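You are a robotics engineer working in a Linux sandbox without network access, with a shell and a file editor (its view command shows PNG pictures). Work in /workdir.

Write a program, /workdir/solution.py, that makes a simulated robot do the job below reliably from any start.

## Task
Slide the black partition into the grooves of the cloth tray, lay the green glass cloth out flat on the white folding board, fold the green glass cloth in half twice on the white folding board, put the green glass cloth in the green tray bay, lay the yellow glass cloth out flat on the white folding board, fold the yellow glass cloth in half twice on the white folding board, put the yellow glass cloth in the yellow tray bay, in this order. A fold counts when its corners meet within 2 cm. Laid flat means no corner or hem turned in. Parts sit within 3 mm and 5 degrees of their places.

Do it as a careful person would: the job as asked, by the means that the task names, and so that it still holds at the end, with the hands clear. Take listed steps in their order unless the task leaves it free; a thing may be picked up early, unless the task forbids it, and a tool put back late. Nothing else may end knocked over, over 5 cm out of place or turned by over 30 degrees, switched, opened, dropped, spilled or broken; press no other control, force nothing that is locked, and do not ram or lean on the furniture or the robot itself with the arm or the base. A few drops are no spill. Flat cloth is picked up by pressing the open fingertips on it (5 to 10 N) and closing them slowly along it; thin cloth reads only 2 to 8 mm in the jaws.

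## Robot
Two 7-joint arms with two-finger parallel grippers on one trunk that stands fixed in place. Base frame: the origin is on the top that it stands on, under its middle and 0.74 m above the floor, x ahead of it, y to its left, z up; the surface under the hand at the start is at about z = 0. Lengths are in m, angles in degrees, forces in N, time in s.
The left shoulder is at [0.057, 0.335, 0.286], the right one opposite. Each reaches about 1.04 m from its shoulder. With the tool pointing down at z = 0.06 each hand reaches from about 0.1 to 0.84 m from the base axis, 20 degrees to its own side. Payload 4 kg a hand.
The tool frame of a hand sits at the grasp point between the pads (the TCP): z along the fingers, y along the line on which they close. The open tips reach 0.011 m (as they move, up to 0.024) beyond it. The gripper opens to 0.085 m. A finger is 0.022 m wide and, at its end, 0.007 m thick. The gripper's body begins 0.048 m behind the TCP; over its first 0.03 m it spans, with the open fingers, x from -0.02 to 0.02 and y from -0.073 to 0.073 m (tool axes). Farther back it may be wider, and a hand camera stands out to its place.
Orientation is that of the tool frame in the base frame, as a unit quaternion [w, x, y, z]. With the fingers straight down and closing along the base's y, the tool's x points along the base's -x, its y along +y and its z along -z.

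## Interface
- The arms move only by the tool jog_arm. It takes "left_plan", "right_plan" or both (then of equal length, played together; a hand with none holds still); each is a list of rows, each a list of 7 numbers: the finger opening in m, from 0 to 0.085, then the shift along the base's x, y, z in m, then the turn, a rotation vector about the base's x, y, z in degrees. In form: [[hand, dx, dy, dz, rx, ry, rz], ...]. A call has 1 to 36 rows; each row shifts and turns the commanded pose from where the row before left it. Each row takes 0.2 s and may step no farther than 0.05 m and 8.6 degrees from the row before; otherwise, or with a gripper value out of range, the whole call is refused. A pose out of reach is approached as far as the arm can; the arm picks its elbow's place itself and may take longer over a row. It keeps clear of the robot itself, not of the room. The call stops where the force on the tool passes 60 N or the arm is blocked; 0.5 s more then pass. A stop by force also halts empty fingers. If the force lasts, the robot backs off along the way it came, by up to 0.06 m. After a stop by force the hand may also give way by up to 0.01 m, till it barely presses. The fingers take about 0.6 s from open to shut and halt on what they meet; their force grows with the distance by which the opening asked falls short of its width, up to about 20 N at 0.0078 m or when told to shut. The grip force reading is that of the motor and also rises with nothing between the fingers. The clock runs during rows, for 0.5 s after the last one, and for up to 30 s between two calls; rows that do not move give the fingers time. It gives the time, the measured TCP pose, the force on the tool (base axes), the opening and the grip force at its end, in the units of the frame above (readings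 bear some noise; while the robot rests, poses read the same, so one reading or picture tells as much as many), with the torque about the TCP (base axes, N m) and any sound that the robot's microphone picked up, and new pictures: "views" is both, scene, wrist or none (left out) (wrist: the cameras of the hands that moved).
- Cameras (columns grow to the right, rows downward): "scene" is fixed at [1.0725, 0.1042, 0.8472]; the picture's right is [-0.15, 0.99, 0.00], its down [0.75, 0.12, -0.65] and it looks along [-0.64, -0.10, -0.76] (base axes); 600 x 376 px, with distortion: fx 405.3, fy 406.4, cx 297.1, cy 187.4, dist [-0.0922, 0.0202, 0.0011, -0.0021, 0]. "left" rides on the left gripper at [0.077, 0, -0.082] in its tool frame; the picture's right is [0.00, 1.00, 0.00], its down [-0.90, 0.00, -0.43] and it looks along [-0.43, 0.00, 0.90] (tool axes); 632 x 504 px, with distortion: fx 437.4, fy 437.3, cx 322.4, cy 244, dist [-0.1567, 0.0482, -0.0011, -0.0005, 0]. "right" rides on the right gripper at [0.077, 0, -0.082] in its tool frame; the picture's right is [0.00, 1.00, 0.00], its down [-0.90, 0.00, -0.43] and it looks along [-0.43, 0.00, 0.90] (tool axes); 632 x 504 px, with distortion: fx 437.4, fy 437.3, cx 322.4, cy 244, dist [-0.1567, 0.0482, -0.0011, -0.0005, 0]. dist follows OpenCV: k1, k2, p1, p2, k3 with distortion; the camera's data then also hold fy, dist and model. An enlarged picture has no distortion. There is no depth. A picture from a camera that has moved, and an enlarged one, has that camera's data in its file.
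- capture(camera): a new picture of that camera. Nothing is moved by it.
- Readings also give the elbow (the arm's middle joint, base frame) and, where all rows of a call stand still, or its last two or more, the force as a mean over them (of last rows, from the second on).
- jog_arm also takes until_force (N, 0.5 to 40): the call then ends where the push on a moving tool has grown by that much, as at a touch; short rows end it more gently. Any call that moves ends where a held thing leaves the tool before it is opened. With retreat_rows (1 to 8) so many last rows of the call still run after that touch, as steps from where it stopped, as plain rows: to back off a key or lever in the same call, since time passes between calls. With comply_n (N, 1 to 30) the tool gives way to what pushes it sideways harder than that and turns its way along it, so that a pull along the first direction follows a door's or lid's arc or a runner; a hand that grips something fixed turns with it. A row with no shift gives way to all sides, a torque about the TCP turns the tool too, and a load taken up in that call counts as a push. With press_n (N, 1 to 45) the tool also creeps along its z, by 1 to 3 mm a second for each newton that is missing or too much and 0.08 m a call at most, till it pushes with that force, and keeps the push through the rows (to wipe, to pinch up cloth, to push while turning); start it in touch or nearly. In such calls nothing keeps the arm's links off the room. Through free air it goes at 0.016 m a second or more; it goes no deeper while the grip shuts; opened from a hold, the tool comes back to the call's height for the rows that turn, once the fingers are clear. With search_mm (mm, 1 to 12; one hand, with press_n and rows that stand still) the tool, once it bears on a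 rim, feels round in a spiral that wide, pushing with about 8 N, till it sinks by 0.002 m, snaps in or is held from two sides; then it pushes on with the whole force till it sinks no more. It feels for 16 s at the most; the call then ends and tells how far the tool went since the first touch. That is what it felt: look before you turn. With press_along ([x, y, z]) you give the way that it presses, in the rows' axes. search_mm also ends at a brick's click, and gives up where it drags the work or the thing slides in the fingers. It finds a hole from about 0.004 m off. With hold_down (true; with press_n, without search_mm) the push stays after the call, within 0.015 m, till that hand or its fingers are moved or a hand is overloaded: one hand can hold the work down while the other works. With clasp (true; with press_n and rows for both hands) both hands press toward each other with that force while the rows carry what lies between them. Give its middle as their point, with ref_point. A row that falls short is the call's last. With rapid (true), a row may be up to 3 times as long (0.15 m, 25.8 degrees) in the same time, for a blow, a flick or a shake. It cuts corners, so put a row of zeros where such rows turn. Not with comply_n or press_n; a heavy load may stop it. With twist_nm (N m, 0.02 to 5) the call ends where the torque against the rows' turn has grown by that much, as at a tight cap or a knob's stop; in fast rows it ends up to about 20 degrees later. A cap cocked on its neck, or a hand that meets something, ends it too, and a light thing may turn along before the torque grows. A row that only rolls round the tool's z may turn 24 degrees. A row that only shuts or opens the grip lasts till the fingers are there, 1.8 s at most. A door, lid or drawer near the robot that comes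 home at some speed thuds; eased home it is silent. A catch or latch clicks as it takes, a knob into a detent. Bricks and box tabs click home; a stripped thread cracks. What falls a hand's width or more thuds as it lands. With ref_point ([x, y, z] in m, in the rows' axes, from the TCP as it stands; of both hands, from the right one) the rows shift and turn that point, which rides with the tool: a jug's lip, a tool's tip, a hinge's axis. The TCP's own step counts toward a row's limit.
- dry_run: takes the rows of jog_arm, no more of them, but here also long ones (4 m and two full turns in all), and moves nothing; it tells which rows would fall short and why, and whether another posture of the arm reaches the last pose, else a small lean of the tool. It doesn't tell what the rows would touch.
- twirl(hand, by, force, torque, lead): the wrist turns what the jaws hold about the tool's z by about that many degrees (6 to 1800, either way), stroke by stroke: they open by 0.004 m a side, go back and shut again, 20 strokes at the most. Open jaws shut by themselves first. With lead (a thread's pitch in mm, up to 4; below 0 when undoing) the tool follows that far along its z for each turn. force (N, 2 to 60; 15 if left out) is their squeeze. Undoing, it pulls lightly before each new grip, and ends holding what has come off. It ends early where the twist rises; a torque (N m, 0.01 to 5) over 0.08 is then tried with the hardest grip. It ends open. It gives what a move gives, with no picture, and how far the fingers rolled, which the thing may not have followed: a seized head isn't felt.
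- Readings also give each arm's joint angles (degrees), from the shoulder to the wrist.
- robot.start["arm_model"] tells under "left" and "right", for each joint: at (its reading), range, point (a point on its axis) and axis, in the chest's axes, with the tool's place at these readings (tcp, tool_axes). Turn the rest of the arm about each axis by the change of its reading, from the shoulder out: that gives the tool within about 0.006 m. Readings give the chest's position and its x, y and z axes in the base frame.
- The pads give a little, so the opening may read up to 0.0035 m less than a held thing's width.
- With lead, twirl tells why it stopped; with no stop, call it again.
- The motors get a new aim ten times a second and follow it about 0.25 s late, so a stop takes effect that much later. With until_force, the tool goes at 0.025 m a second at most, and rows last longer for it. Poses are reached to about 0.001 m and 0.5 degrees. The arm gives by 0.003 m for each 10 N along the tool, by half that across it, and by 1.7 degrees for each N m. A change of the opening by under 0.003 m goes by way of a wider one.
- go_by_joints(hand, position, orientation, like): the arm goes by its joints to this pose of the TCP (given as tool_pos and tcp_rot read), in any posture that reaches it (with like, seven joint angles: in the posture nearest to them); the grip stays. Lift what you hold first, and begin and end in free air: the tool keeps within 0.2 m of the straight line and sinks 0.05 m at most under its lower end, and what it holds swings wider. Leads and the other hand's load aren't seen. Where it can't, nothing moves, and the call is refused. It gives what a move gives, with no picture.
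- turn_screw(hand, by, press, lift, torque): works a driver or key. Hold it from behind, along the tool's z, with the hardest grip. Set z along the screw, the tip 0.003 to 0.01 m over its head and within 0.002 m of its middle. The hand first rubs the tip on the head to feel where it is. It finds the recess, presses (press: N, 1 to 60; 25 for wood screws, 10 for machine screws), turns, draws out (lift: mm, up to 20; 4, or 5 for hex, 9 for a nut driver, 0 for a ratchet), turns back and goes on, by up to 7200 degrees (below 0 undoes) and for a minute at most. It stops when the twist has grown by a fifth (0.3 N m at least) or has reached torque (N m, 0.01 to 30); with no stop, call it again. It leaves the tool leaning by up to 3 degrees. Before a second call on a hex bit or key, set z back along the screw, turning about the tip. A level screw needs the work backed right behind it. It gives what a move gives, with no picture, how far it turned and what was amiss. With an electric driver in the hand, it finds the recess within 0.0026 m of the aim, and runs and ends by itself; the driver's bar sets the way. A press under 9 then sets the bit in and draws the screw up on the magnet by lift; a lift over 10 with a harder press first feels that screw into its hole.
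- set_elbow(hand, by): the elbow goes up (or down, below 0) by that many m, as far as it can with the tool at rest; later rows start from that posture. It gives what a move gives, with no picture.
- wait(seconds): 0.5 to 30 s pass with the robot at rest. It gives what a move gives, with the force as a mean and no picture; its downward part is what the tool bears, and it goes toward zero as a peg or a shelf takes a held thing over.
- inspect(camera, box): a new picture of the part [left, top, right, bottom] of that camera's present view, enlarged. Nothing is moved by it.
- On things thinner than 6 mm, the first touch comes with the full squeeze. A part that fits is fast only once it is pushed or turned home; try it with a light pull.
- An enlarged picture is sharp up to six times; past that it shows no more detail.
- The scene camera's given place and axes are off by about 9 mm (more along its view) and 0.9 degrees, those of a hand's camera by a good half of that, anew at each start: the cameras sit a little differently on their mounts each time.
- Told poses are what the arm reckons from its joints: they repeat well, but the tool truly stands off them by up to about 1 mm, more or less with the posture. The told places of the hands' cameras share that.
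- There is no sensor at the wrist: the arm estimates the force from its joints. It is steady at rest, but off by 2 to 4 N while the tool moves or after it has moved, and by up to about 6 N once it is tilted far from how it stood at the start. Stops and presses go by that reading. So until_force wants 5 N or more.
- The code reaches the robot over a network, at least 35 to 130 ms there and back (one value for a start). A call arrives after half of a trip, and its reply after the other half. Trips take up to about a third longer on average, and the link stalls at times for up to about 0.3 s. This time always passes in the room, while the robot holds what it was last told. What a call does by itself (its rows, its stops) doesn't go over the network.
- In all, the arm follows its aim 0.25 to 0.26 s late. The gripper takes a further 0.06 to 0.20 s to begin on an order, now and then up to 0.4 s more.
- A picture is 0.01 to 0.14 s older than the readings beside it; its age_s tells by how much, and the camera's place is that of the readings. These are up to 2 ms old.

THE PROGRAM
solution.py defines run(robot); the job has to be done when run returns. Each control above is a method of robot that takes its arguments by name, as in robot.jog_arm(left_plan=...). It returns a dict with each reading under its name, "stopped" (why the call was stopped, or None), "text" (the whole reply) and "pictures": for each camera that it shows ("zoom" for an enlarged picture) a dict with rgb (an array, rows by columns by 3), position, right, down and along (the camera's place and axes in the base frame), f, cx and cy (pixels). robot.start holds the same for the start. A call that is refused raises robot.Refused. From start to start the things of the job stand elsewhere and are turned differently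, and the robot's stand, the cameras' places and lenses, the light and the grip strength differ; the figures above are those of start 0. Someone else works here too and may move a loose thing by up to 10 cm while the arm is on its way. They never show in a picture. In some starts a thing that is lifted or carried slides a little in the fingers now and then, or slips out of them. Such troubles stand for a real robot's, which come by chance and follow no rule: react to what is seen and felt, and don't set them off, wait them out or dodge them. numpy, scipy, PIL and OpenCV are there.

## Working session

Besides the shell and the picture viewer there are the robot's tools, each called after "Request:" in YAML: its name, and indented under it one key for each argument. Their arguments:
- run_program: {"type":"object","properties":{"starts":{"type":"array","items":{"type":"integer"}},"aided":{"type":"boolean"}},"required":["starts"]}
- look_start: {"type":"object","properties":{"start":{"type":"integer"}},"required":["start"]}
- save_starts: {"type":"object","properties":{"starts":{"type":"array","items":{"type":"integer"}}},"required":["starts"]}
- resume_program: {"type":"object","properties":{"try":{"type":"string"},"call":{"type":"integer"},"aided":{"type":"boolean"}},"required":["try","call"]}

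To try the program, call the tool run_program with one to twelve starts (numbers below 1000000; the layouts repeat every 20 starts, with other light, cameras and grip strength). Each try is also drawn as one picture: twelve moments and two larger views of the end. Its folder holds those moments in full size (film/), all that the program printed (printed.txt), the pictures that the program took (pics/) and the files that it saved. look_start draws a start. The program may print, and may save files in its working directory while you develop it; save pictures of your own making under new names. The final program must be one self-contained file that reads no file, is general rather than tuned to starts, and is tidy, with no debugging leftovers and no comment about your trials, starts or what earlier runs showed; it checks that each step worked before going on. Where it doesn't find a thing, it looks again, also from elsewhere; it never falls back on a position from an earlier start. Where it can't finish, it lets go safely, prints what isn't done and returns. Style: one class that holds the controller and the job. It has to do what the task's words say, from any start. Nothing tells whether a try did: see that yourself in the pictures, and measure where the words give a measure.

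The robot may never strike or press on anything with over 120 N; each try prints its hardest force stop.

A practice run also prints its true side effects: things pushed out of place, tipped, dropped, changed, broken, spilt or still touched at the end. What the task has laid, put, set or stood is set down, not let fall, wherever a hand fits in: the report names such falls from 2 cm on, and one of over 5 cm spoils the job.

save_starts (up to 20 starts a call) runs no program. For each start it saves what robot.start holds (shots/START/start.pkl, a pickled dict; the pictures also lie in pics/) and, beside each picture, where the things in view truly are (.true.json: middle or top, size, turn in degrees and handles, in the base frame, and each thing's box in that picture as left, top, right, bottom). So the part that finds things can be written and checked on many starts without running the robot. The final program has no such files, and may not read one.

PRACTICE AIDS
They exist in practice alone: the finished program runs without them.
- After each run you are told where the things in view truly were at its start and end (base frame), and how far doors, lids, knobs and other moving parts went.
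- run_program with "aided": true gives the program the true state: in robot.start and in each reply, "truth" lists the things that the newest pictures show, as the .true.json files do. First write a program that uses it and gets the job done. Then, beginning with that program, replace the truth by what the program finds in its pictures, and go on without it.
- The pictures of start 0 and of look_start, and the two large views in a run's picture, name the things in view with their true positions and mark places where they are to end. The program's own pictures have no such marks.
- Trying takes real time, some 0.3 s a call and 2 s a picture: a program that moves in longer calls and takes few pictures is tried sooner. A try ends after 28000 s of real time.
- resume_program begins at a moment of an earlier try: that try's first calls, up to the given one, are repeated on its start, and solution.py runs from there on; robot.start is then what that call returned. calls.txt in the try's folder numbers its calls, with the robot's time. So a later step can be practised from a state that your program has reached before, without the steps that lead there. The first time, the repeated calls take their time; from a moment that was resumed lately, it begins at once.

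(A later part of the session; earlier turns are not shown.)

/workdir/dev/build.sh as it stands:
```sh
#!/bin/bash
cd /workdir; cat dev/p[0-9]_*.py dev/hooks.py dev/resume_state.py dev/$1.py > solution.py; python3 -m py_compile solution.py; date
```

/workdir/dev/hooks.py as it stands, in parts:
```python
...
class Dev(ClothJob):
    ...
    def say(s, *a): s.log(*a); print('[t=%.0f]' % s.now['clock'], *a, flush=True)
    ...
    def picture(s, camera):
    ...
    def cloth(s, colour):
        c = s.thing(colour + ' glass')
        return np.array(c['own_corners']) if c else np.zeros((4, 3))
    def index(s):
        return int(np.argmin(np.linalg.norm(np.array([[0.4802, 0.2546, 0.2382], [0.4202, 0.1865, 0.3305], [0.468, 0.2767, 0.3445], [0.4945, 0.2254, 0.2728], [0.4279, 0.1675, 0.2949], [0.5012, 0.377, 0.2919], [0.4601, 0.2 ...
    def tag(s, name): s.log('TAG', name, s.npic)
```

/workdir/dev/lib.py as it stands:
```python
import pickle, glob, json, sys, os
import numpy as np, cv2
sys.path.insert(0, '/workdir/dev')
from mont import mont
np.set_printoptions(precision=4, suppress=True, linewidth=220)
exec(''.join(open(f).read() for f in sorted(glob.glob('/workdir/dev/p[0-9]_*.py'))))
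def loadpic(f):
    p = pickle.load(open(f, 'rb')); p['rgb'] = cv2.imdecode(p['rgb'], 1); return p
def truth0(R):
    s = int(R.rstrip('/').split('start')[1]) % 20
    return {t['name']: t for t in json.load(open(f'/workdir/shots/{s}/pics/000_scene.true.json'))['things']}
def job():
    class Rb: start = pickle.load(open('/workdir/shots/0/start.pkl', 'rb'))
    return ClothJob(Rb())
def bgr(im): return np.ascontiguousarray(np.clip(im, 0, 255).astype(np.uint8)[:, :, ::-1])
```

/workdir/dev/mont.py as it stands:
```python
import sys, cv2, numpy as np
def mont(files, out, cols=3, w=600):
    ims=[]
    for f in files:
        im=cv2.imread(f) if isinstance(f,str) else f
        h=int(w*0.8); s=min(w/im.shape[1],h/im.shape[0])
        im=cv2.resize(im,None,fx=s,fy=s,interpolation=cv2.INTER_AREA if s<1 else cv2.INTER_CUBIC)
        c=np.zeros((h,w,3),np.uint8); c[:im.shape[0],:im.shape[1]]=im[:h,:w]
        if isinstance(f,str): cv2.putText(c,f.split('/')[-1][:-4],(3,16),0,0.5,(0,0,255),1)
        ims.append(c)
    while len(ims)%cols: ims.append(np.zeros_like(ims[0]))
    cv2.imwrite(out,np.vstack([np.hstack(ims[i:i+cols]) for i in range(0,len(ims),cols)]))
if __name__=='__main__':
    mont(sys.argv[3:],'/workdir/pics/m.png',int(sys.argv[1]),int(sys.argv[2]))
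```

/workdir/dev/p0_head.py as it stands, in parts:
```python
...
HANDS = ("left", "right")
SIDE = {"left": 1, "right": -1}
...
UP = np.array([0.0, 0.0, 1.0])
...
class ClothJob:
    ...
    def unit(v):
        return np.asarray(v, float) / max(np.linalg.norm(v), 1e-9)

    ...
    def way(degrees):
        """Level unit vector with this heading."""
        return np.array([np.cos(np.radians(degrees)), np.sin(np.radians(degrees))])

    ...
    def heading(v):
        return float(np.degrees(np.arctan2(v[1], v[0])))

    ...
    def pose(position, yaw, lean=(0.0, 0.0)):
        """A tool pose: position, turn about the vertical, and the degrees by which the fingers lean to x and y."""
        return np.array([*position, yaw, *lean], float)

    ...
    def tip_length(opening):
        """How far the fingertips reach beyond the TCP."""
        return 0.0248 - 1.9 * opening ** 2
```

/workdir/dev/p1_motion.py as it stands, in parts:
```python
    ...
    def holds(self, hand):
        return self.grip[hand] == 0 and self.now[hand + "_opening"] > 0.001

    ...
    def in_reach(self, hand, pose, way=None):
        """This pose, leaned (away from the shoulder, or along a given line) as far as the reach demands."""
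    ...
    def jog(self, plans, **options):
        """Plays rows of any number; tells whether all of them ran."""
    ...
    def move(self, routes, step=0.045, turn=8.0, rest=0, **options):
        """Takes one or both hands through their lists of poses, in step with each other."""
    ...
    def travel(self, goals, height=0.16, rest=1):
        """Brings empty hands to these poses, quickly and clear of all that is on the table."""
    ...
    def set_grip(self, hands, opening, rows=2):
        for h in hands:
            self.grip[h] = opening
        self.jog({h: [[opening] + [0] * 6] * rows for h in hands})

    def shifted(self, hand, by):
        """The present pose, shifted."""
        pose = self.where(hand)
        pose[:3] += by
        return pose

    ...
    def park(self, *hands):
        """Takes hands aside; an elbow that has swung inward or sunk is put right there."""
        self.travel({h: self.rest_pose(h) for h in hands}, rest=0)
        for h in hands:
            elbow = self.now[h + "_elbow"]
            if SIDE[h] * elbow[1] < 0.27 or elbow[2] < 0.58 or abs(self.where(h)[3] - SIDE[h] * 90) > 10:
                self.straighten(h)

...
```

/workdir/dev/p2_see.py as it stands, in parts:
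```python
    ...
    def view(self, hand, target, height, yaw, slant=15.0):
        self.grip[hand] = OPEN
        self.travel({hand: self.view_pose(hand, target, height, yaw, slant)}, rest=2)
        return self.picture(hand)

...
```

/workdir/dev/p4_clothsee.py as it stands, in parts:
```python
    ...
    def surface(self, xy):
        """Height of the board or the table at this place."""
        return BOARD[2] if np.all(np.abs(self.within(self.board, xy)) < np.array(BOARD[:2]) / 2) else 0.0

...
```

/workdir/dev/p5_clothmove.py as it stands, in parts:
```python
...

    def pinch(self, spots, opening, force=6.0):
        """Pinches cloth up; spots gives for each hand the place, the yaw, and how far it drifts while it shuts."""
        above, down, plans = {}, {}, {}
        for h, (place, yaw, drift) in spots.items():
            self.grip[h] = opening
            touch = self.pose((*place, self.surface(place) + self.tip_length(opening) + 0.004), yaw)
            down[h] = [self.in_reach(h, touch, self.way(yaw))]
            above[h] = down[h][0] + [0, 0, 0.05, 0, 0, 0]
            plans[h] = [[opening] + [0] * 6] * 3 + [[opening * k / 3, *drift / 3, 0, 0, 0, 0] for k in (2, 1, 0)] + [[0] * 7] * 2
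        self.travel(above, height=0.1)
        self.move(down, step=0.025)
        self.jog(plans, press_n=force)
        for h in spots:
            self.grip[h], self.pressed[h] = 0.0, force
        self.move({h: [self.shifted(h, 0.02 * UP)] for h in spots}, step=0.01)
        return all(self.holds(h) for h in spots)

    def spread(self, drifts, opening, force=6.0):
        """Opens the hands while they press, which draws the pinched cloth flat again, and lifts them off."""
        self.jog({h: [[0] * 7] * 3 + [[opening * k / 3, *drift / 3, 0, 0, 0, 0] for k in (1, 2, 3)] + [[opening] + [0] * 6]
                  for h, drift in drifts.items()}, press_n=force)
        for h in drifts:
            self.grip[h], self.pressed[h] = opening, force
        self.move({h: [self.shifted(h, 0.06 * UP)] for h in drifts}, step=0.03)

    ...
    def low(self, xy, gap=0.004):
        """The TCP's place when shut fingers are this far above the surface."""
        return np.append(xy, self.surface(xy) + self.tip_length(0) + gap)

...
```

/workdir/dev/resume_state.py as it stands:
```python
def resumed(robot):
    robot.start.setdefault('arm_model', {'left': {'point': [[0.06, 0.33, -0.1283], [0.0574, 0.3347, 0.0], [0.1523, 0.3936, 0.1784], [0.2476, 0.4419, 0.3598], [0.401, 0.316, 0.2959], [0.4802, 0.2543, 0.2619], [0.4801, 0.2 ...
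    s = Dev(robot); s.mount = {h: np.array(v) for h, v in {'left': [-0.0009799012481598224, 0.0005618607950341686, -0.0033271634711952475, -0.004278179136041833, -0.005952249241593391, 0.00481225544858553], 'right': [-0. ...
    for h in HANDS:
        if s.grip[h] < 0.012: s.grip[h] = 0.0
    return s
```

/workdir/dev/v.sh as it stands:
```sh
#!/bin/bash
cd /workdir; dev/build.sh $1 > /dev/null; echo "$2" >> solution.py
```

View /workdir/pics/m.png

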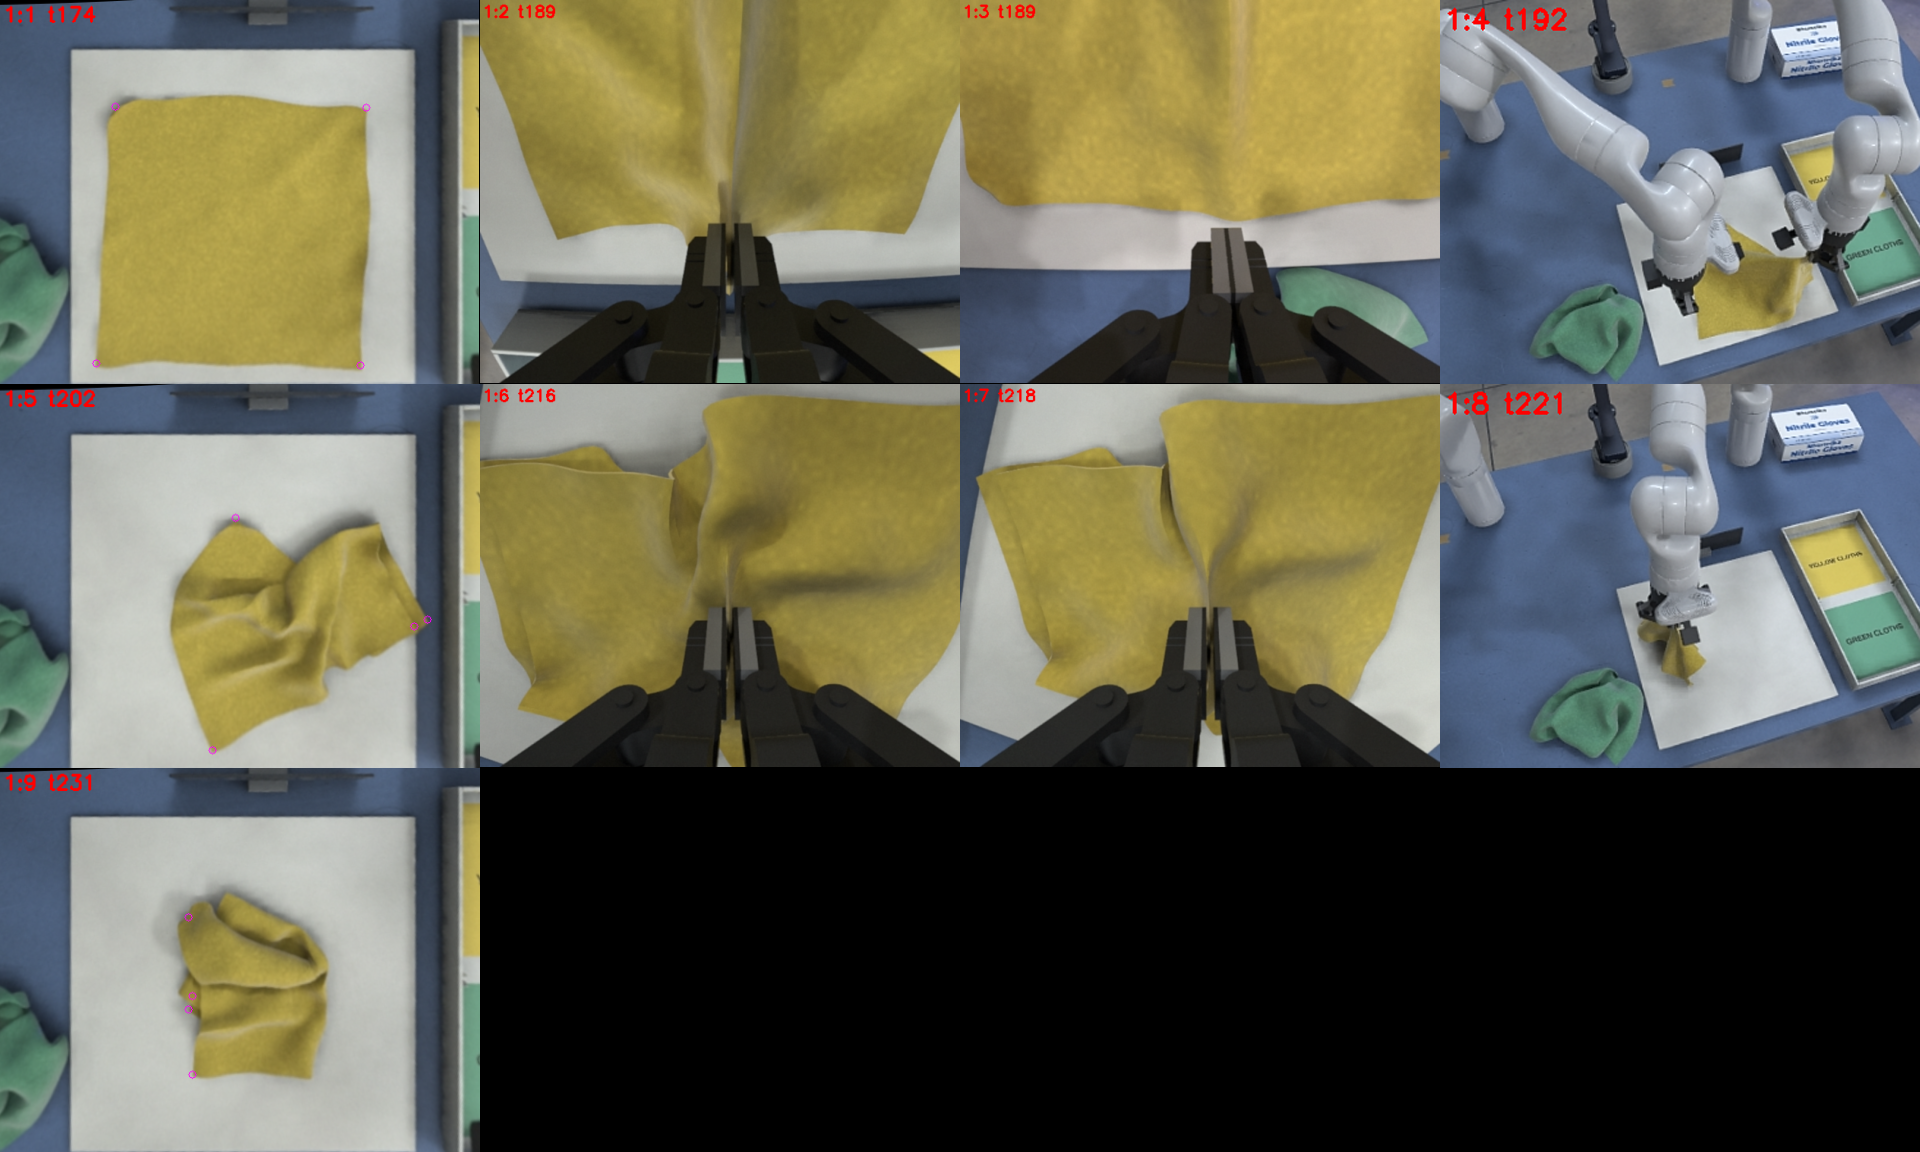

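```bash
cd /workdir/runs; grep -n -B3 -A3 press_n 024_start1/log.txt | cut -c1-420; grep -h press_n 020_start1/log.txt 021_start1/log.txt | cut -c1-400 | head -12; grep -c . 024_start1/calls.txt; sed -n 108,122p 024_start1/calls.txt | cut -c1-300
```

```text
5-[4 t=173.9] quad [278. 272. 270. 267.] [13.  5.  0.  3.]
6-[6 t=177.3]   jog 9 {'rapid': True} ('l', [0.556, 0.22, 0.081, 89.514, 0.08, -0.243], 'F', [0.9, 0.4, -0.2], 'o', 0.0365, 'j7', 69.4, 'el', [0.34, 0.31, 0.6]) ('r', [0.553, -0.024, 0.082, -90.405, 0.082, 0.243], 'F', [0.5, 0.1, 1.2], 'o', 0.0359, 'j7', 37.6, 'el', [0.39, -0.25, 0.54])
7-[8 t=178.5]   jog 3 {} ('l', [0.557, 0.218, 0.031, 89.352, 0.164, 0.323], 'F', [1.9, 0.6, 0.8], 'o', 0.0365, 'j7', 67.8, 'el', [0.36, 0.3, 0.58]) ('r', [0.554, -0.025, 0.031, -90.891, -0.246, -0.403], 'F', [-0.5, -0.6, 1.0], 'o', 0.0359, 'j7', 36.0, 'el', [0.4, -0.24, 0.51])
8:[30 t=186.6]   jog 8 {'press_n': 6.0} ('l', [0.559, 0.218, 0.031, 89.352, 0.244, 0.242], 'F', [1.9, -1.4, 4.7], 'o', 0.0032, 'j7', 67.8, 'el', [0.37, 0.3, 0.57]) ('r', [0.555, -0.024, 0.03, -90.648, 0.406, 0.079], 'F', [-0.8, 0.2, 6.0], 'o', 0.0, 'j7', 35.8, 'el', [0.4, -0.24, 0.51])
9-[35 t=187.8]   jog 3 {} ('l', [0.558, 0.219, 0.049, 89.352, 0.002, 0.324], 'F', [-1.1, 0.7, -1.1], 'o', 0.0032, 'j7', 68.1, 'el', [0.36, 0.31, 0.58]) ('r', [0.555, -0.026, 0.049, -90.81, 0.324, -0.002], 'F', [-1.0, -0.6, 0.4], 'o', 0.0, 'j7', 36.5, 'el', [0.4, -0.24, 0.52])
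10-[35 t=187.8] pinch [0.0032, 0.0]
11-[38 t=188.8]   jog 2 {} ('l', [0.557, 0.219, 0.075, 89.352, 0.002, 0.324], 'F', [1.2, 1.1, -0.6], 'o', 0.0032, 'j7', 68.5, 'el', [0.34, 0.31, 0.6]) ('r', [0.554, -0.025, 0.074, -90.81, -0.001, -0.162], 'F', [-0.1, 0.5, 1.1], 'o', 0.0, 'j7', 37.4, 'el', [0.39, -0.24, 0.54])
--
28-[80 t=202.1] fold1 [[-7, 14, -8], [-242, 24, 0]]
29-[85 t=206.4]   jog 16 {'rapid': True} ('l', [0.556, 0.16, 0.082, 206.238, -0.223, -0.052], 'F', [0.9, 0.4, 0.3], 'o', 0.0375, 'j7', -20.4, 'el', [0.3, 0.14, 0.57])
30-[89 t=207.6]   jog 3 {} ('l', [0.555, 0.159, 0.031, 206.35, 0.309, 0.19], 'F', [1.1, 0.1, 2.5], 'o', 0.0375, 'j7', -18.6, 'el', [0.32, 0.13, 0.55])
31:[134 t=215.3]   jog 8 {'press_n': 6.0} ('l', [0.556, 0.16, 0.032, 206.488, 0.584, 0.02], 'F', [1.6, -0.2, 5.9], 'o', 0.0032, 'j7', -18.5, 'el', [0.32, 0.13, 0.55])
32-[141 t=216.5]   jog 3 {} ('l', [0.555, 0.16, 0.05, 206.488, 0.446, 0.105], 'F', [0.2, 0.2, -1.1], 'o', 0.0024, 'j7', -19.6, 'el', [0.31, 0.14, 0.56])
33-[141 t=216.5] pinch 0.0024
34-[143 t=216.5]   pic 6 left
[36 t=182.9]   jog 5 {'press_n': 6} ('l', [0.558, 0.222, 0.031, 89.352, 0.001, 0.162], 'F', [0.8, 0.0, 6.1], 'o', 0.0027, 'j7', 69.3, 'el', [0.36, 0.3, 0.57]) ('r', [0.556, -0.029, 0.031, -90.405, -0.001, -0.162], 'F', [0.5, -0.5, 5.5], 'o', 0.0076, 'j7', 37.0, 'el', [0.4, -0.24, 0.51])
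[48 t=185.1]   jog 3 {'press_n': 7} ('l', [0.557, 0.222, 0.026, 89.352, -0.08, 0.244], 'F', [0.1, 0.5, 4.3], 'o', 0.0583, 'j7', 69.2, 'el', [0.37, 0.3, 0.57]) ('r', [0.556, -0.03, 0.026, -90.324, -0.243, 0.082], 'F', [0.7, 0.0, 3.6], 'o', 0.0583, 'j7', 37.2, 'el', [0.4, -0.24, 0.51])
[84 t=196.0]   jog 5 {'press_n': 6} ('l', [0.562, 0.195, 0.031, 89.838, 0.243, -0.406], 'F', [1.3, 0.1, 5.9], 'o', 0.0081, 'j7', 66.4, 'el', [0.37, 0.29, 0.57]) ('r', [0.561, -0.012, 0.031, -89.919, 0.486, 0.162], 'F', [-1.2, 1.5, 6.3], 'o', 0.0024, 'j7', 37.3, 'el', [0.4, -0.23, 0.51])
[97 t=198.4]   jog 3 {'press_n': 7} ('l', [0.561, 0.196, 0.026, 90.0, 0.0, -0.162], 'F', [0.5, 0.4, 4.6], 'o', 0.0583, 'j7', 66.2, 'el', [0.37, 0.29, 0.57]) ('r', [0.562, -0.014, 0.026, -89.919, 0.081, 0.243], 'F', [-0.4, -0.3, 3.5], 'o', 0.0589, 'j7', 37.7, 'el', [0.41, -0.23, 0.51])
[138 t=210.0]   jog 5 {'press_n': 6} ('l', [0.563, 0.208, 0.031, 91.621, -0.005, 0.324], 'F', [-0.2, -0.8, 7.0], 'o', 0.0027, 'j7', 65.6, 'el', [0.37, 0.29, 0.57]) ('r', [0.567, -0.026, 0.031, -88.217, 0.319, 0.329], 'F', [0.0, 1.2, 5.0], 'o', 0.0035, 'j7', 40.4, 'el', [0.4, -0.24, 0.51])
[147 t=212.1]   jog 3 {'press_n': 7} ('l', [0.562, 0.208, 0.028, 91.945, 0.074, 0.406], 'F', [1.8, 0.0, 5.6], 'o', 0.0448, 'j7', 65.1, 'el', [0.37, 0.29, 0.57]) ('r', [0.568, -0.027, 0.028, -88.785, 0.078, 0.244], 'F', [-0.5, 0.0, 5.7], 'o', 0.0443, 'j7', 40.1, 'el', [0.41, -0.24, 0.51])
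[178 t=222.7]   jog 4 {'press_n': 6} ('l', [0.563, 0.215, 0.031, 92.755, 0.079, 0.083], 'F', [-0.9, 0.3, 6.6], 'o', 0.0027, 'j7', 65.3, 'el', [0.37, 0.3, 0.57]) ('r', [0.574, -0.038, 0.031, -87.731, 0.079, 0.083], 'F', [-1.4, -1.1, 6.3], 'o', 0.0027, 'j7', 42.4, 'el', [0.41, -0.25, 0.51])
[187 t=225.2]   jog 3 {'press_n': 7} ('l', [0.563, 0.216, 0.029, 92.755, 0.241, 0.087], 'F', [0.8, 0.3, 5.4], 'o', 0.0443, 'j7', 65.2, 'el', [0.37, 0.3, 0.57]) ('r', [0.574, -0.038, 0.028, -87.731, 0.241, 0.086], 'F', [0.0, -0.6, 7.0], 'o', 0.0443, 'j7', 42.1, 'el', [0.41, -0.25, 0.51])
[205 t=232.5]   jog 5 {'press_n': 6} ('l', [0.566, 0.209, 0.031, 90.162, 0.0, 0.0], 'F', [-0.3, 1.5, 6.6], 'o', 0.0024, 'j7', 66.6, 'el', [0.37, 0.3, 0.57]) ('r', [0.568, -0.025, 0.031, -89.352, -0.082, 0.243], 'F', [-0.6, 0.6, 6.5], 'o', 0.0127, 'j7', 40.2, 'el', [0.4, -0.23, 0.51])
[215 t=235.2]   jog 3 {'press_n': 7} ('l', [0.565, 0.209, 0.026, 90.162, -0.081, -0.243], 'F', [0.5, 1.3, 6.1], 'o', 0.0589, 'j7', 66.8, 'el', [0.37, 0.3, 0.57]) ('r', [0.567, -0.026, 0.026, -89.514, -0.324, -0.001], 'F', [-0.2, 1.2, 5.9], 'o', 0.0589, 'j7', 40.1, 'el', [0.41, -0.23, 0.51])
[272 t=251.8]   jog 5 {'press_n': 6} ('l', [0.57, 0.206, 0.031, 90.567, 0.809, 0.166], 'F', [1.4, 1.2, 5.8], 'o', 0.0032, 'j7', 65.4, 'el', [0.37, 0.3, 0.57]) ('r', [0.572, -0.025, 0.031, -88.541, 0.16, 0.164], 'F', [-0.7, -0.2, 5.8], 'o', 0.0124, 'j7', 41.4, 'el', [0.4, -0.23, 0.51])
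[287 t=254.2]   jog 3 {'press_n': 7} ('l', [0.569, 0.207, 0.022, 90.648, 0.08, 0.244], 'F', [0.0, 0.4, 3.8], 'o', 0.0737, 'j7', 65.5, 'el', [0.38, 0.3, 0.56]) ('r', [0.572, -0.026, 0.022, -88.541, 0.158, 0.326], 'F', [-0.7, 0.4, 4.4], 'o', 0.074, 'j7', 41.3, 'el', [0.41, -0.23, 0.5])
143
108 169.9 s capture
109 171.4 s jog_arm
110 171.6 s capture
111 172.4 s jog_arm
112 173.9 s jog_arm
113 174.0 s capture
114 177.3 s jog_arm
115 178.5 s jog_arm
116 186.6 s jog_arm
117 187.8 s jog_arm
118 188.8 s jog_arm
119 189.0 s capture
120 189.3 s capture
121 191.5 s jog_arm
122 191.7 s capture
```

```bash
cd /workdir/dev; cat > e17.py <<'EOF'
def run(robot):
    s = resumed(robot); colour = 'yellow'
    def T(): s.picture('scene'); return s.cloth(colour)
    def drag(spots, by, force=5):
        s.grip = {h: 0.0 for h in HANDS}
        down = {h: s.pose(s.low(p, 0.003), SIDE[h] * 90) for h, p in spots.items()}
        s.travel({h: p + [0, 0, 0.02, 0, 0, 0] for h, p in down.items()}, height=0.05); s.move({h: [p] for h, p in down.items()}, step=0.02)
        s.jog({h: [[0] * 7] * 3 + [[0, *by[h] / 4, 0, 0, 0, 0]] * 4 + [[0] * 7] for h in HANDS}, press_n=force)
        for h in HANDS: s.pressed[h] = force
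        s.move({h: [s.shifted(h, 0.02 * UP)] for h in HANDS})
    def sides(c): return np.round(np.linalg.norm(c - np.roll(c, -1, 0), axis=1) * 1000).astype(int)
    c = T()
    for n, (w, wm, force, inset, off) in enumerate(TR):
        c0 = c; ml, mr = (c[1] + c[2])[:2] / 2, (c[0] + c[3])[:2] / 2 - [0.004, 0]; u = s.unit(ml - mr); hd = s.heading(u); ex = s.way(hd - 90)
        down = {'left': s.pose((*(ml - inset * u + off * ex), 0.008 + s.tip_length(w)), hd), 'right': s.pose((*(mr + inset * u + off * ex), 0.008 + s.tip_length(w)), hd - 180)}
        s.grip = {h: w for h in HANDS}
        s.travel({h: p + [0, 0, 0.02, 0, 0, 0] for h, p in down.items()}, height=0.05); s.move({h: [p] for h, p in down.items()}, step=0.02)
        t = s.now['clock']
        s.jog({h: [[w] + [0] * 6] * 4 + [[w + (wm - w) * k / 2, 0, 0, 0, 0, 0, 0] for k in (1, 2)] for h in HANDS}, press_n=force)
        o1 = [s.now[h + '_opening'] for h in HANDS]; d0 = np.round((T() - c0)[:, :2] @ ex * 1000).astype(int)
        for h in HANDS: s.picture(h); s.tag('rel'); s.pressed[h] = force; s.grip[h] = wm
        s.move({h: [s.shifted(h, (s.tip_length(0) - s.tip_length(wm) + 0.001) * UP)] for h in HANDS}); s.set_grip(HANDS, 0.0, 1)
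        s.move({h: [s.shifted(h, 0.02 * UP)] for h in HANDS})
        t = s.now['clock'] - t; o = [s.now[h + '_opening'] for h in HANDS]
        for h in HANDS: s.picture(h); s.tag('rel')
        c = s.cloth(colour); d1 = np.round((c - c0)[:, :2] @ ex * 1000).astype(int)
        s.move({h: [s.shifted(h, -0.02 * UP)] for h in HANDS})
        s.jog({h: [[0] * 7] * 2 + [[(w + 0.004) * k / 2, 0, 0, 0, 0, 0, 0] for k in range(1, 3)] for h in HANDS}, press_n=6)
        s.grip = {h: w + 0.004 for h in HANDS}; s.pressed = {h: 6 for h in HANDS}
        s.move({h: [s.shifted(h, 0.02 * UP)] for h in HANDS}); c = T(); s1 = sides(c)
        if min(s1[1], s1[3] + 7) < 264:
            sg = 1 if c[:, 0].mean() < s.board[0] else -1; k = (1, 0) if sg > 0 else (2, 3)
            drag({'left': c[k[0], :2] - sg * 0.03 * ex - 0.03 * u, 'right': c[k[1], :2] - sg * 0.03 * ex + 0.03 * u}, {h: sg * 0.035 * ex for h in HANDS}); c = T()
        s.say((w, wm, force, inset, off), 'dt %.1f' % t, o1, o, 'mid', d0[[2, 1, 3, 0]], 'L', d1[[2, 1]], 'R', d1[[3, 0]], 'sides', s1, sides(c))
    s.park('right'); s.view('left', s.board[:2], 0.5, 5, 21); s.tag('look')
EOF
./v.sh e17 "TR = [(0.055, 0.018, 6, 0.016, 0), (0.05, 0.015, 6, 0.016, 0), (0.06, 0.022, 6, 0.016, 0), (0.07, 0.02, 6, 0.016, 0), (0.055, 0.018, 6, 0.016, 0.003), (0.055, 0.018, 6, 0.016, -0.003), (0.044, 0.012, 6, 0.016, 0)]"
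```

```text
(no output)
```

Request:
resume_program:
  try: "013_start1"
  call: 110
  aided: true

```text
start 1: the program ran to its end; ended at 310 s after 119 calls; force stops 0; side effects: none; picture: runs/025_start1/film.png
truly, at the start (base frame, m): partition middle [0.32, 0.13, 0.03], turned 90.0 degrees; green glass cloth middle [0.609, -0.178, 0.016], its own corners [[0.603, -0.2, 0.001], [0.715, -0.158, 0.001], [0.601, -0.176, 0.003], [0.593, -0.166, 0.003]], 36% lying open; white folding board top [0.535, 0.105, 0.005], turned 90.0 degrees; green tray bay top [0.614, 0.415, 0.004], turned 90.0 degrees; yellow glass cloth middle [0.338, -0.277, 0.014], its own corners [[0.258, -0.239, 0.003], [0.375, -0.214, 0.001], [0.255, -0.307, 0.001], [0.252, -0.222, 0.001]], 30% lying open; yellow tray bay top [0.426, 0.415, 0.004], turned 90.0 degrees; cloth tray middle [0.52, 0.415, 0.018], turned 90.0 degrees
truly, at the end (base frame, m): partition middle [0.32, 0.13, 0.03], turned 90.0 degrees; green glass cloth middle [0.609, -0.178, 0.016], its own corners [[0.603, -0.2, 0.001], [0.715, -0.158, 0.001], [0.601, -0.176, 0.003], [0.593, -0.166, 0.003]], 36% lying open; white folding board top [0.535, 0.105, 0.005], turned 90.0 degrees; green tray bay top [0.614, 0.415, 0.004], turned 90.0 degrees; yellow glass cloth middle [0.508, 0.09, 0.006], its own corners [[0.655, -0.046, 0.006], [0.643, 0.228, 0.008], [0.369, 0.221, 0.007], [0.386, -0.044, 0.006]], 100% lying open; yellow tray bay top [0.426, 0.415, 0.004], turned 90.0 degrees
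[t=186] (0.055, 0.018, 6, 0.016, 0) dt 6.6 [0.0181, 0.0175] [0.0027, 0.0024] mid [ 16 -16  18 -17] L [ 17 -19] R [ 24 -21] sides [272 271 268 260] [272 271 268 260]
[t=204] (0.05, 0.015, 6, 0.016, 0) dt 11.1 [0.0149, 0.0151] [0.0024, 0.0024] mid [ 18 -18  16 -15] L [ 20 -19] R [ 20 -19] sides [273 272 268 262] [273 272 268 262]
[t=221] (0.06, 0.022, 6, 0.016, 0) dt 10.7 [0.0219, 0.0224] [0.0027, 0.0027] mid [ 21 -15  17 -20] L [ 24 -22] R [ 21 -18] sides [276 268 268 260] [276 268 268 260]
[t=246] (0.07, 0.02, 6, 0.016, 0) dt 11.8 [0.0205, 0.0189] [0.0027, 0.0027] mid [ 25 -22  23 -25] L [ 35 -37] R [ 38 -35] sides [270 241 264 238] [273 274 266 269]
[t=264] (0.055, 0.018, 6, 0.016, 0.003) dt 11.3 [0.0175, 0.0181] [0.0024, 0.0024] mid [ 20 -18  19 -17] L [ 25 -19] R [ 27 -19] sides [273 270 265 266] [273 270 265 266]
[t=282] (0.055, 0.018, 6, 0.016, -0.003) dt 10.7 [0.0175, 0.0184] [0.0024, 0.0027] mid [ 19 -17  16 -17] L [ 16 -23] R [ 21 -24] sides [273 268 265 263] [273 268 265 263]
[t=304] (0.044, 0.012, 6, 0.016, 0) dt 10.5 [0.0108, 0.0108] [0.0027, 0.0027] mid [ 16 -17  16 -14] L [ 18 -18] R [ 22 -20] sides [273 262 266 266] [274 274 266 269]
```

```bash
cd /workdir/dev; python3 tags.py 8 240 rel,look 025_start1
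```

```text
(no output)
```

View /workdir/pics/m.png

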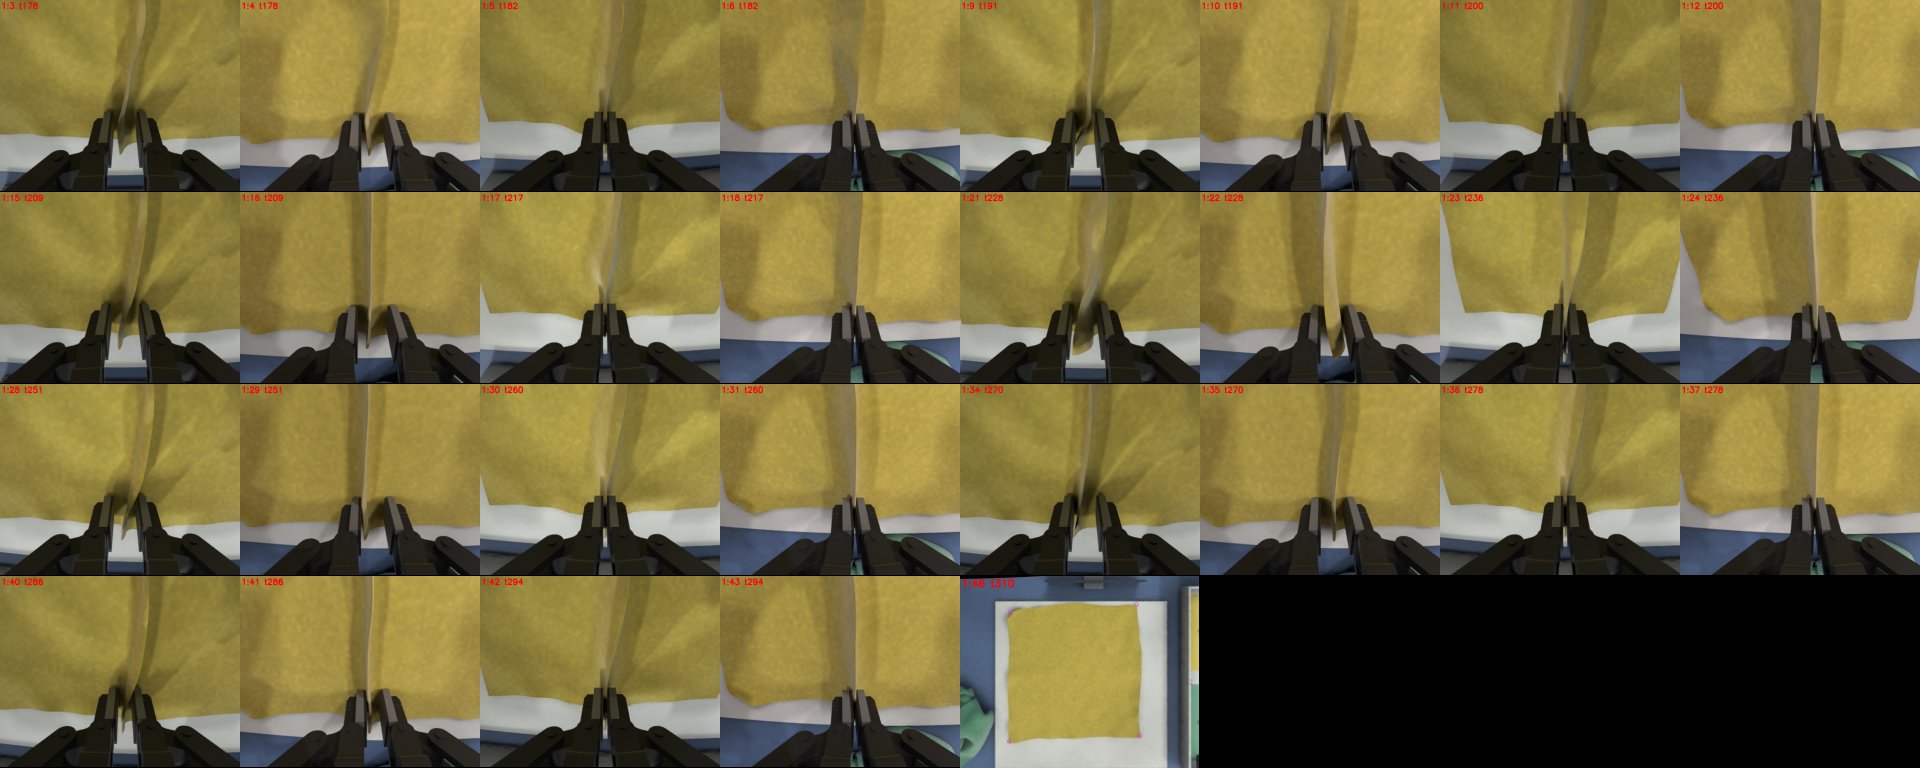

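```bash
cd /workdir/dev; python3 - <<'EOF'
s = open('p5_clothmove.py').read()
a, b = s.index('    def pinch(self'), s.index('    def spread(')
s = s[:a] + '''    def pinch(self, spots, opening, force=6.0):
        """Pinches cloth up; spots gives for each hand the place, the yaw, and how far it drifts while it gathers."""
        above, down, plans = {}, {}, {}
        gathered = max(opening - 0.036, 0.012)
        for h, (place, yaw, drift) in spots.items():
            self.grip[h] = opening
            touch = self.pose((*place, self.surface(place) + self.tip_length(opening) + 0.003), yaw)
            down[h] = [self.in_reach(h, touch, self.way(yaw))]
            above[h] = down[h][0] + [0, 0, 0.05, 0, 0, 0]
            plans[h] = [[opening] + [0] * 6] * 4 + [[width, *drift / 2, 0, 0, 0, 0] for width in ((opening + gathered) / 2, gathered)]
        self.travel(above, height=0.1)
        self.move(down, step=0.025)
        self.jog(plans, press_n=force)
        for h in spots:
            self.grip[h], self.pressed[h] = gathered, force
        self.move({h: [self.shifted(h, 0.0016 * UP)] for h in spots})
        self.set_grip(spots, 0.0, 1)
        self.move({h: [self.shifted(h, 0.02 * UP)] for h in spots}, step=0.01)
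        return all(self.holds(h) for h in spots)

''' + s[b:]
open('p5_clothmove.py', 'w').write(s)
EOF
./v.sh e16 "W1, IN1, W2, OFF2 = 0.052, 0.016, 0.052, 0.0"
```

```text
(no output)
```

Request:
resume_program:
  try: "013_start1"
  call: 110
  aided: true

```text
start 1: the program ran to its end; ended at 229 s after 37 calls; force stops 0; side effects: none; picture: runs/026_start1/film.png
truly, at the start (base frame, m): partition middle [0.32, 0.13, 0.03], turned 90.0 degrees; green glass cloth middle [0.609, -0.178, 0.016], its own corners [[0.603, -0.2, 0.001], [0.715, -0.158, 0.001], [0.601, -0.176, 0.003], [0.593, -0.166, 0.003]], 36% lying open; white folding board top [0.535, 0.105, 0.005], turned 90.0 degrees; green tray bay top [0.614, 0.415, 0.004], turned 90.0 degrees; yellow glass cloth middle [0.338, -0.277, 0.014], its own corners [[0.258, -0.239, 0.003], [0.375, -0.214, 0.001], [0.255, -0.307, 0.001], [0.252, -0.222, 0.001]], 30% lying open; yellow tray bay top [0.426, 0.415, 0.004], turned 90.0 degrees; cloth tray middle [0.52, 0.415, 0.018], turned 90.0 degrees
truly, at the end (base frame, m): partition middle [0.32, 0.13, 0.03], turned 90.0 degrees; green glass cloth middle [0.609, -0.178, 0.016], its own corners [[0.603, -0.2, 0.001], [0.715, -0.158, 0.001], [0.601, -0.176, 0.003], [0.593, -0.166, 0.003]], 36% lying open; white folding board top [0.535, 0.105, 0.005], turned 90.0 degrees; green tray bay top [0.614, 0.415, 0.004], turned 90.0 degrees; yellow glass cloth middle [0.529, 0.132, 0.014], its own corners [[0.602, 0.057, 0.01], [0.564, 0.122, 0.006], [0.573, 0.061, 0.006], [0.578, 0.056, 0.013]], 26% lying open; yellow tray bay top [0.426, 0.415, 0.004], turned 90.0 degrees
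[t=174] quad [278. 272. 270. 267.] [13.  5.  0.  3.]
[t=190] pinch [0.0024, 0.0024]
  return _methods._mean(a, axis=axis, dtype=dtype,
  ret = ret.dtype.type(ret / rcount)
[t=191] ends [array([-90.,   7.])] [array([nan, 94.])]
[t=204] quad [140. 281. 120. 279.] [ 3.  2. 10.  1.]
[t=204] fold1 [[-11, 10, -2], [-12, 17, -2]]
[t=215] pinch 0.0032
[t=216] ends [array([-48.,  nan]), array([-44.,  nan])]
[t=229] quad [129. 150. 139. 142.] [1. 5. 5. 6.]
[t=229] fold2 [[38, -65, 4], [9, -61, 0], [14, -66, 7]]
```

```bash
cd /workdir/dev; python3 tags.py 5 380 rel,look 026_start1
```

```text
(no output)
```

View /workdir/pics/m.png

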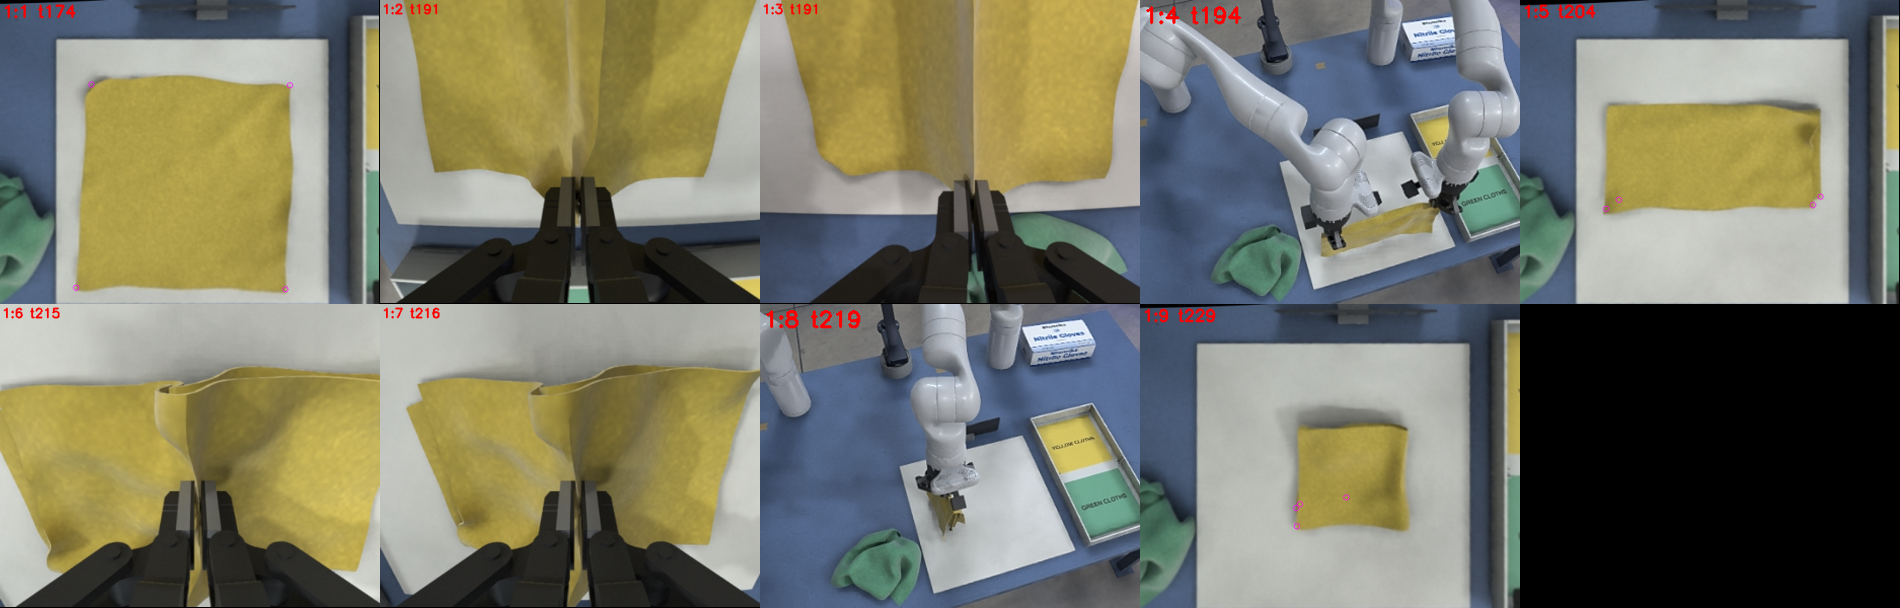

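```bash
cd /workdir/dev; cat > cs.py <<'EOF'
from lib import *
R = '/workdir/runs/' + sys.argv[1]; col = sys.argv[2]
for n in sys.argv[3:]:
    p = loadpic(R + '/p%03d.pkl' % int(n))
    t = [t for t in p['truth'] if t['name'].startswith(col + ' glass')][0]
    print(n, p['camera'], 'L', p['poses']['left'][:4], 'R', p['poses']['right'][:4], t['lies_open'], 'top', t['top_z'], '\n   ', t['own_corners'])
EOF
python3 cs.py 026_start1 yellow 1 2 4 5 6 7 8 9; python3 - <<'EOF'
from lib import *
ims=[]
for n,box in ((4,(170,330,230,430)),(8,(170,330,200,400))):
    p=loadpic('/workdir/runs/026_start1/p%03d.pkl'%n); ims.append(bgr(p['rgb'][box[0]:box[1],box[2]:box[3]]))
for n in (5,9):
    p=loadpic('/workdir/runs/026_start1/p%03d.pkl'%n); ims.append(bgr(p['rgb'][90:300,180:460]))
mont(ims,'/workdir/pics/m.png',2,800)
EOF
```

```text
1 left L [0.4211 0.0948 0.4185 5.0438] R [  0.3601  -0.4202   0.2596 -89.8379] 1.0 top 0.016 
    [[0.69, -0.048, 0.006], [0.692, 0.228, 0.008], [0.423, 0.234, 0.006], [0.422, -0.028, 0.006]]
2 left L [ 0.5568  0.2173  0.0754 89.3517] R [  0.5544  -0.0234   0.0768 -90.4862] 0.72 top 0.068 
    [[0.657, -0.045, 0.006], [0.656, 0.23, 0.011], [0.467, 0.238, 0.007], [0.465, -0.03, 0.006]]
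4 scene L [ 0.6358  0.225   0.1628 90.3242] R [  0.6358  -0.0152   0.1621 -89.8379] 0.12 top 0.153 
    [[0.643, -0.038, 0.016], [0.667, 0.235, 0.025], [0.634, 0.248, 0.03], [0.639, -0.02, 0.025]]
5 left L [0.4215 0.0949 0.4186 5.1583] R [  0.36    -0.4202   0.2599 -90.1621] 0.52 top 0.024 
    [[0.585, -0.035, 0.018], [0.58, 0.238, 0.008], [0.569, 0.248, 0.006], [0.573, -0.018, 0.016]]
6 left L [  0.5202   0.1053   0.052  179.6562] R [  0.3601  -0.4201   0.2599 -90.1621] 0.41 top 0.054 
    [[0.579, -0.015, 0.019], [0.572, 0.212, 0.009], [0.558, 0.226, 0.006], [0.566, 0.002, 0.016]]
7 left L [  0.52     0.1051   0.0767 179.5416] R [  0.3601  -0.4201   0.2599 -90.1621] 0.38 top 0.077 
    [[0.58, -0.004, 0.019], [0.571, 0.202, 0.008], [0.556, 0.215, 0.006], [0.568, 0.012, 0.016]]
8 scene L [  0.5363   0.0053   0.1631 180.1146] R [  0.3601  -0.4201   0.2599 -90.1621] 0.1 top 0.16 
    [[0.604, -0.018, 0.023], [0.577, 0.043, 0.032], [0.571, 0.015, 0.013], [0.578, 0.001, 0.016]]
9 left L [0.4212 0.0948 0.4187 4.5858] R [  0.3601  -0.4201   0.2599 -90.1621] 0.26 top 0.038 
    [[0.602, 0.057, 0.01], [0.564, 0.122, 0.006], [0.573, 0.061, 0.006], [0.578, 0.056, 0.013]]
```

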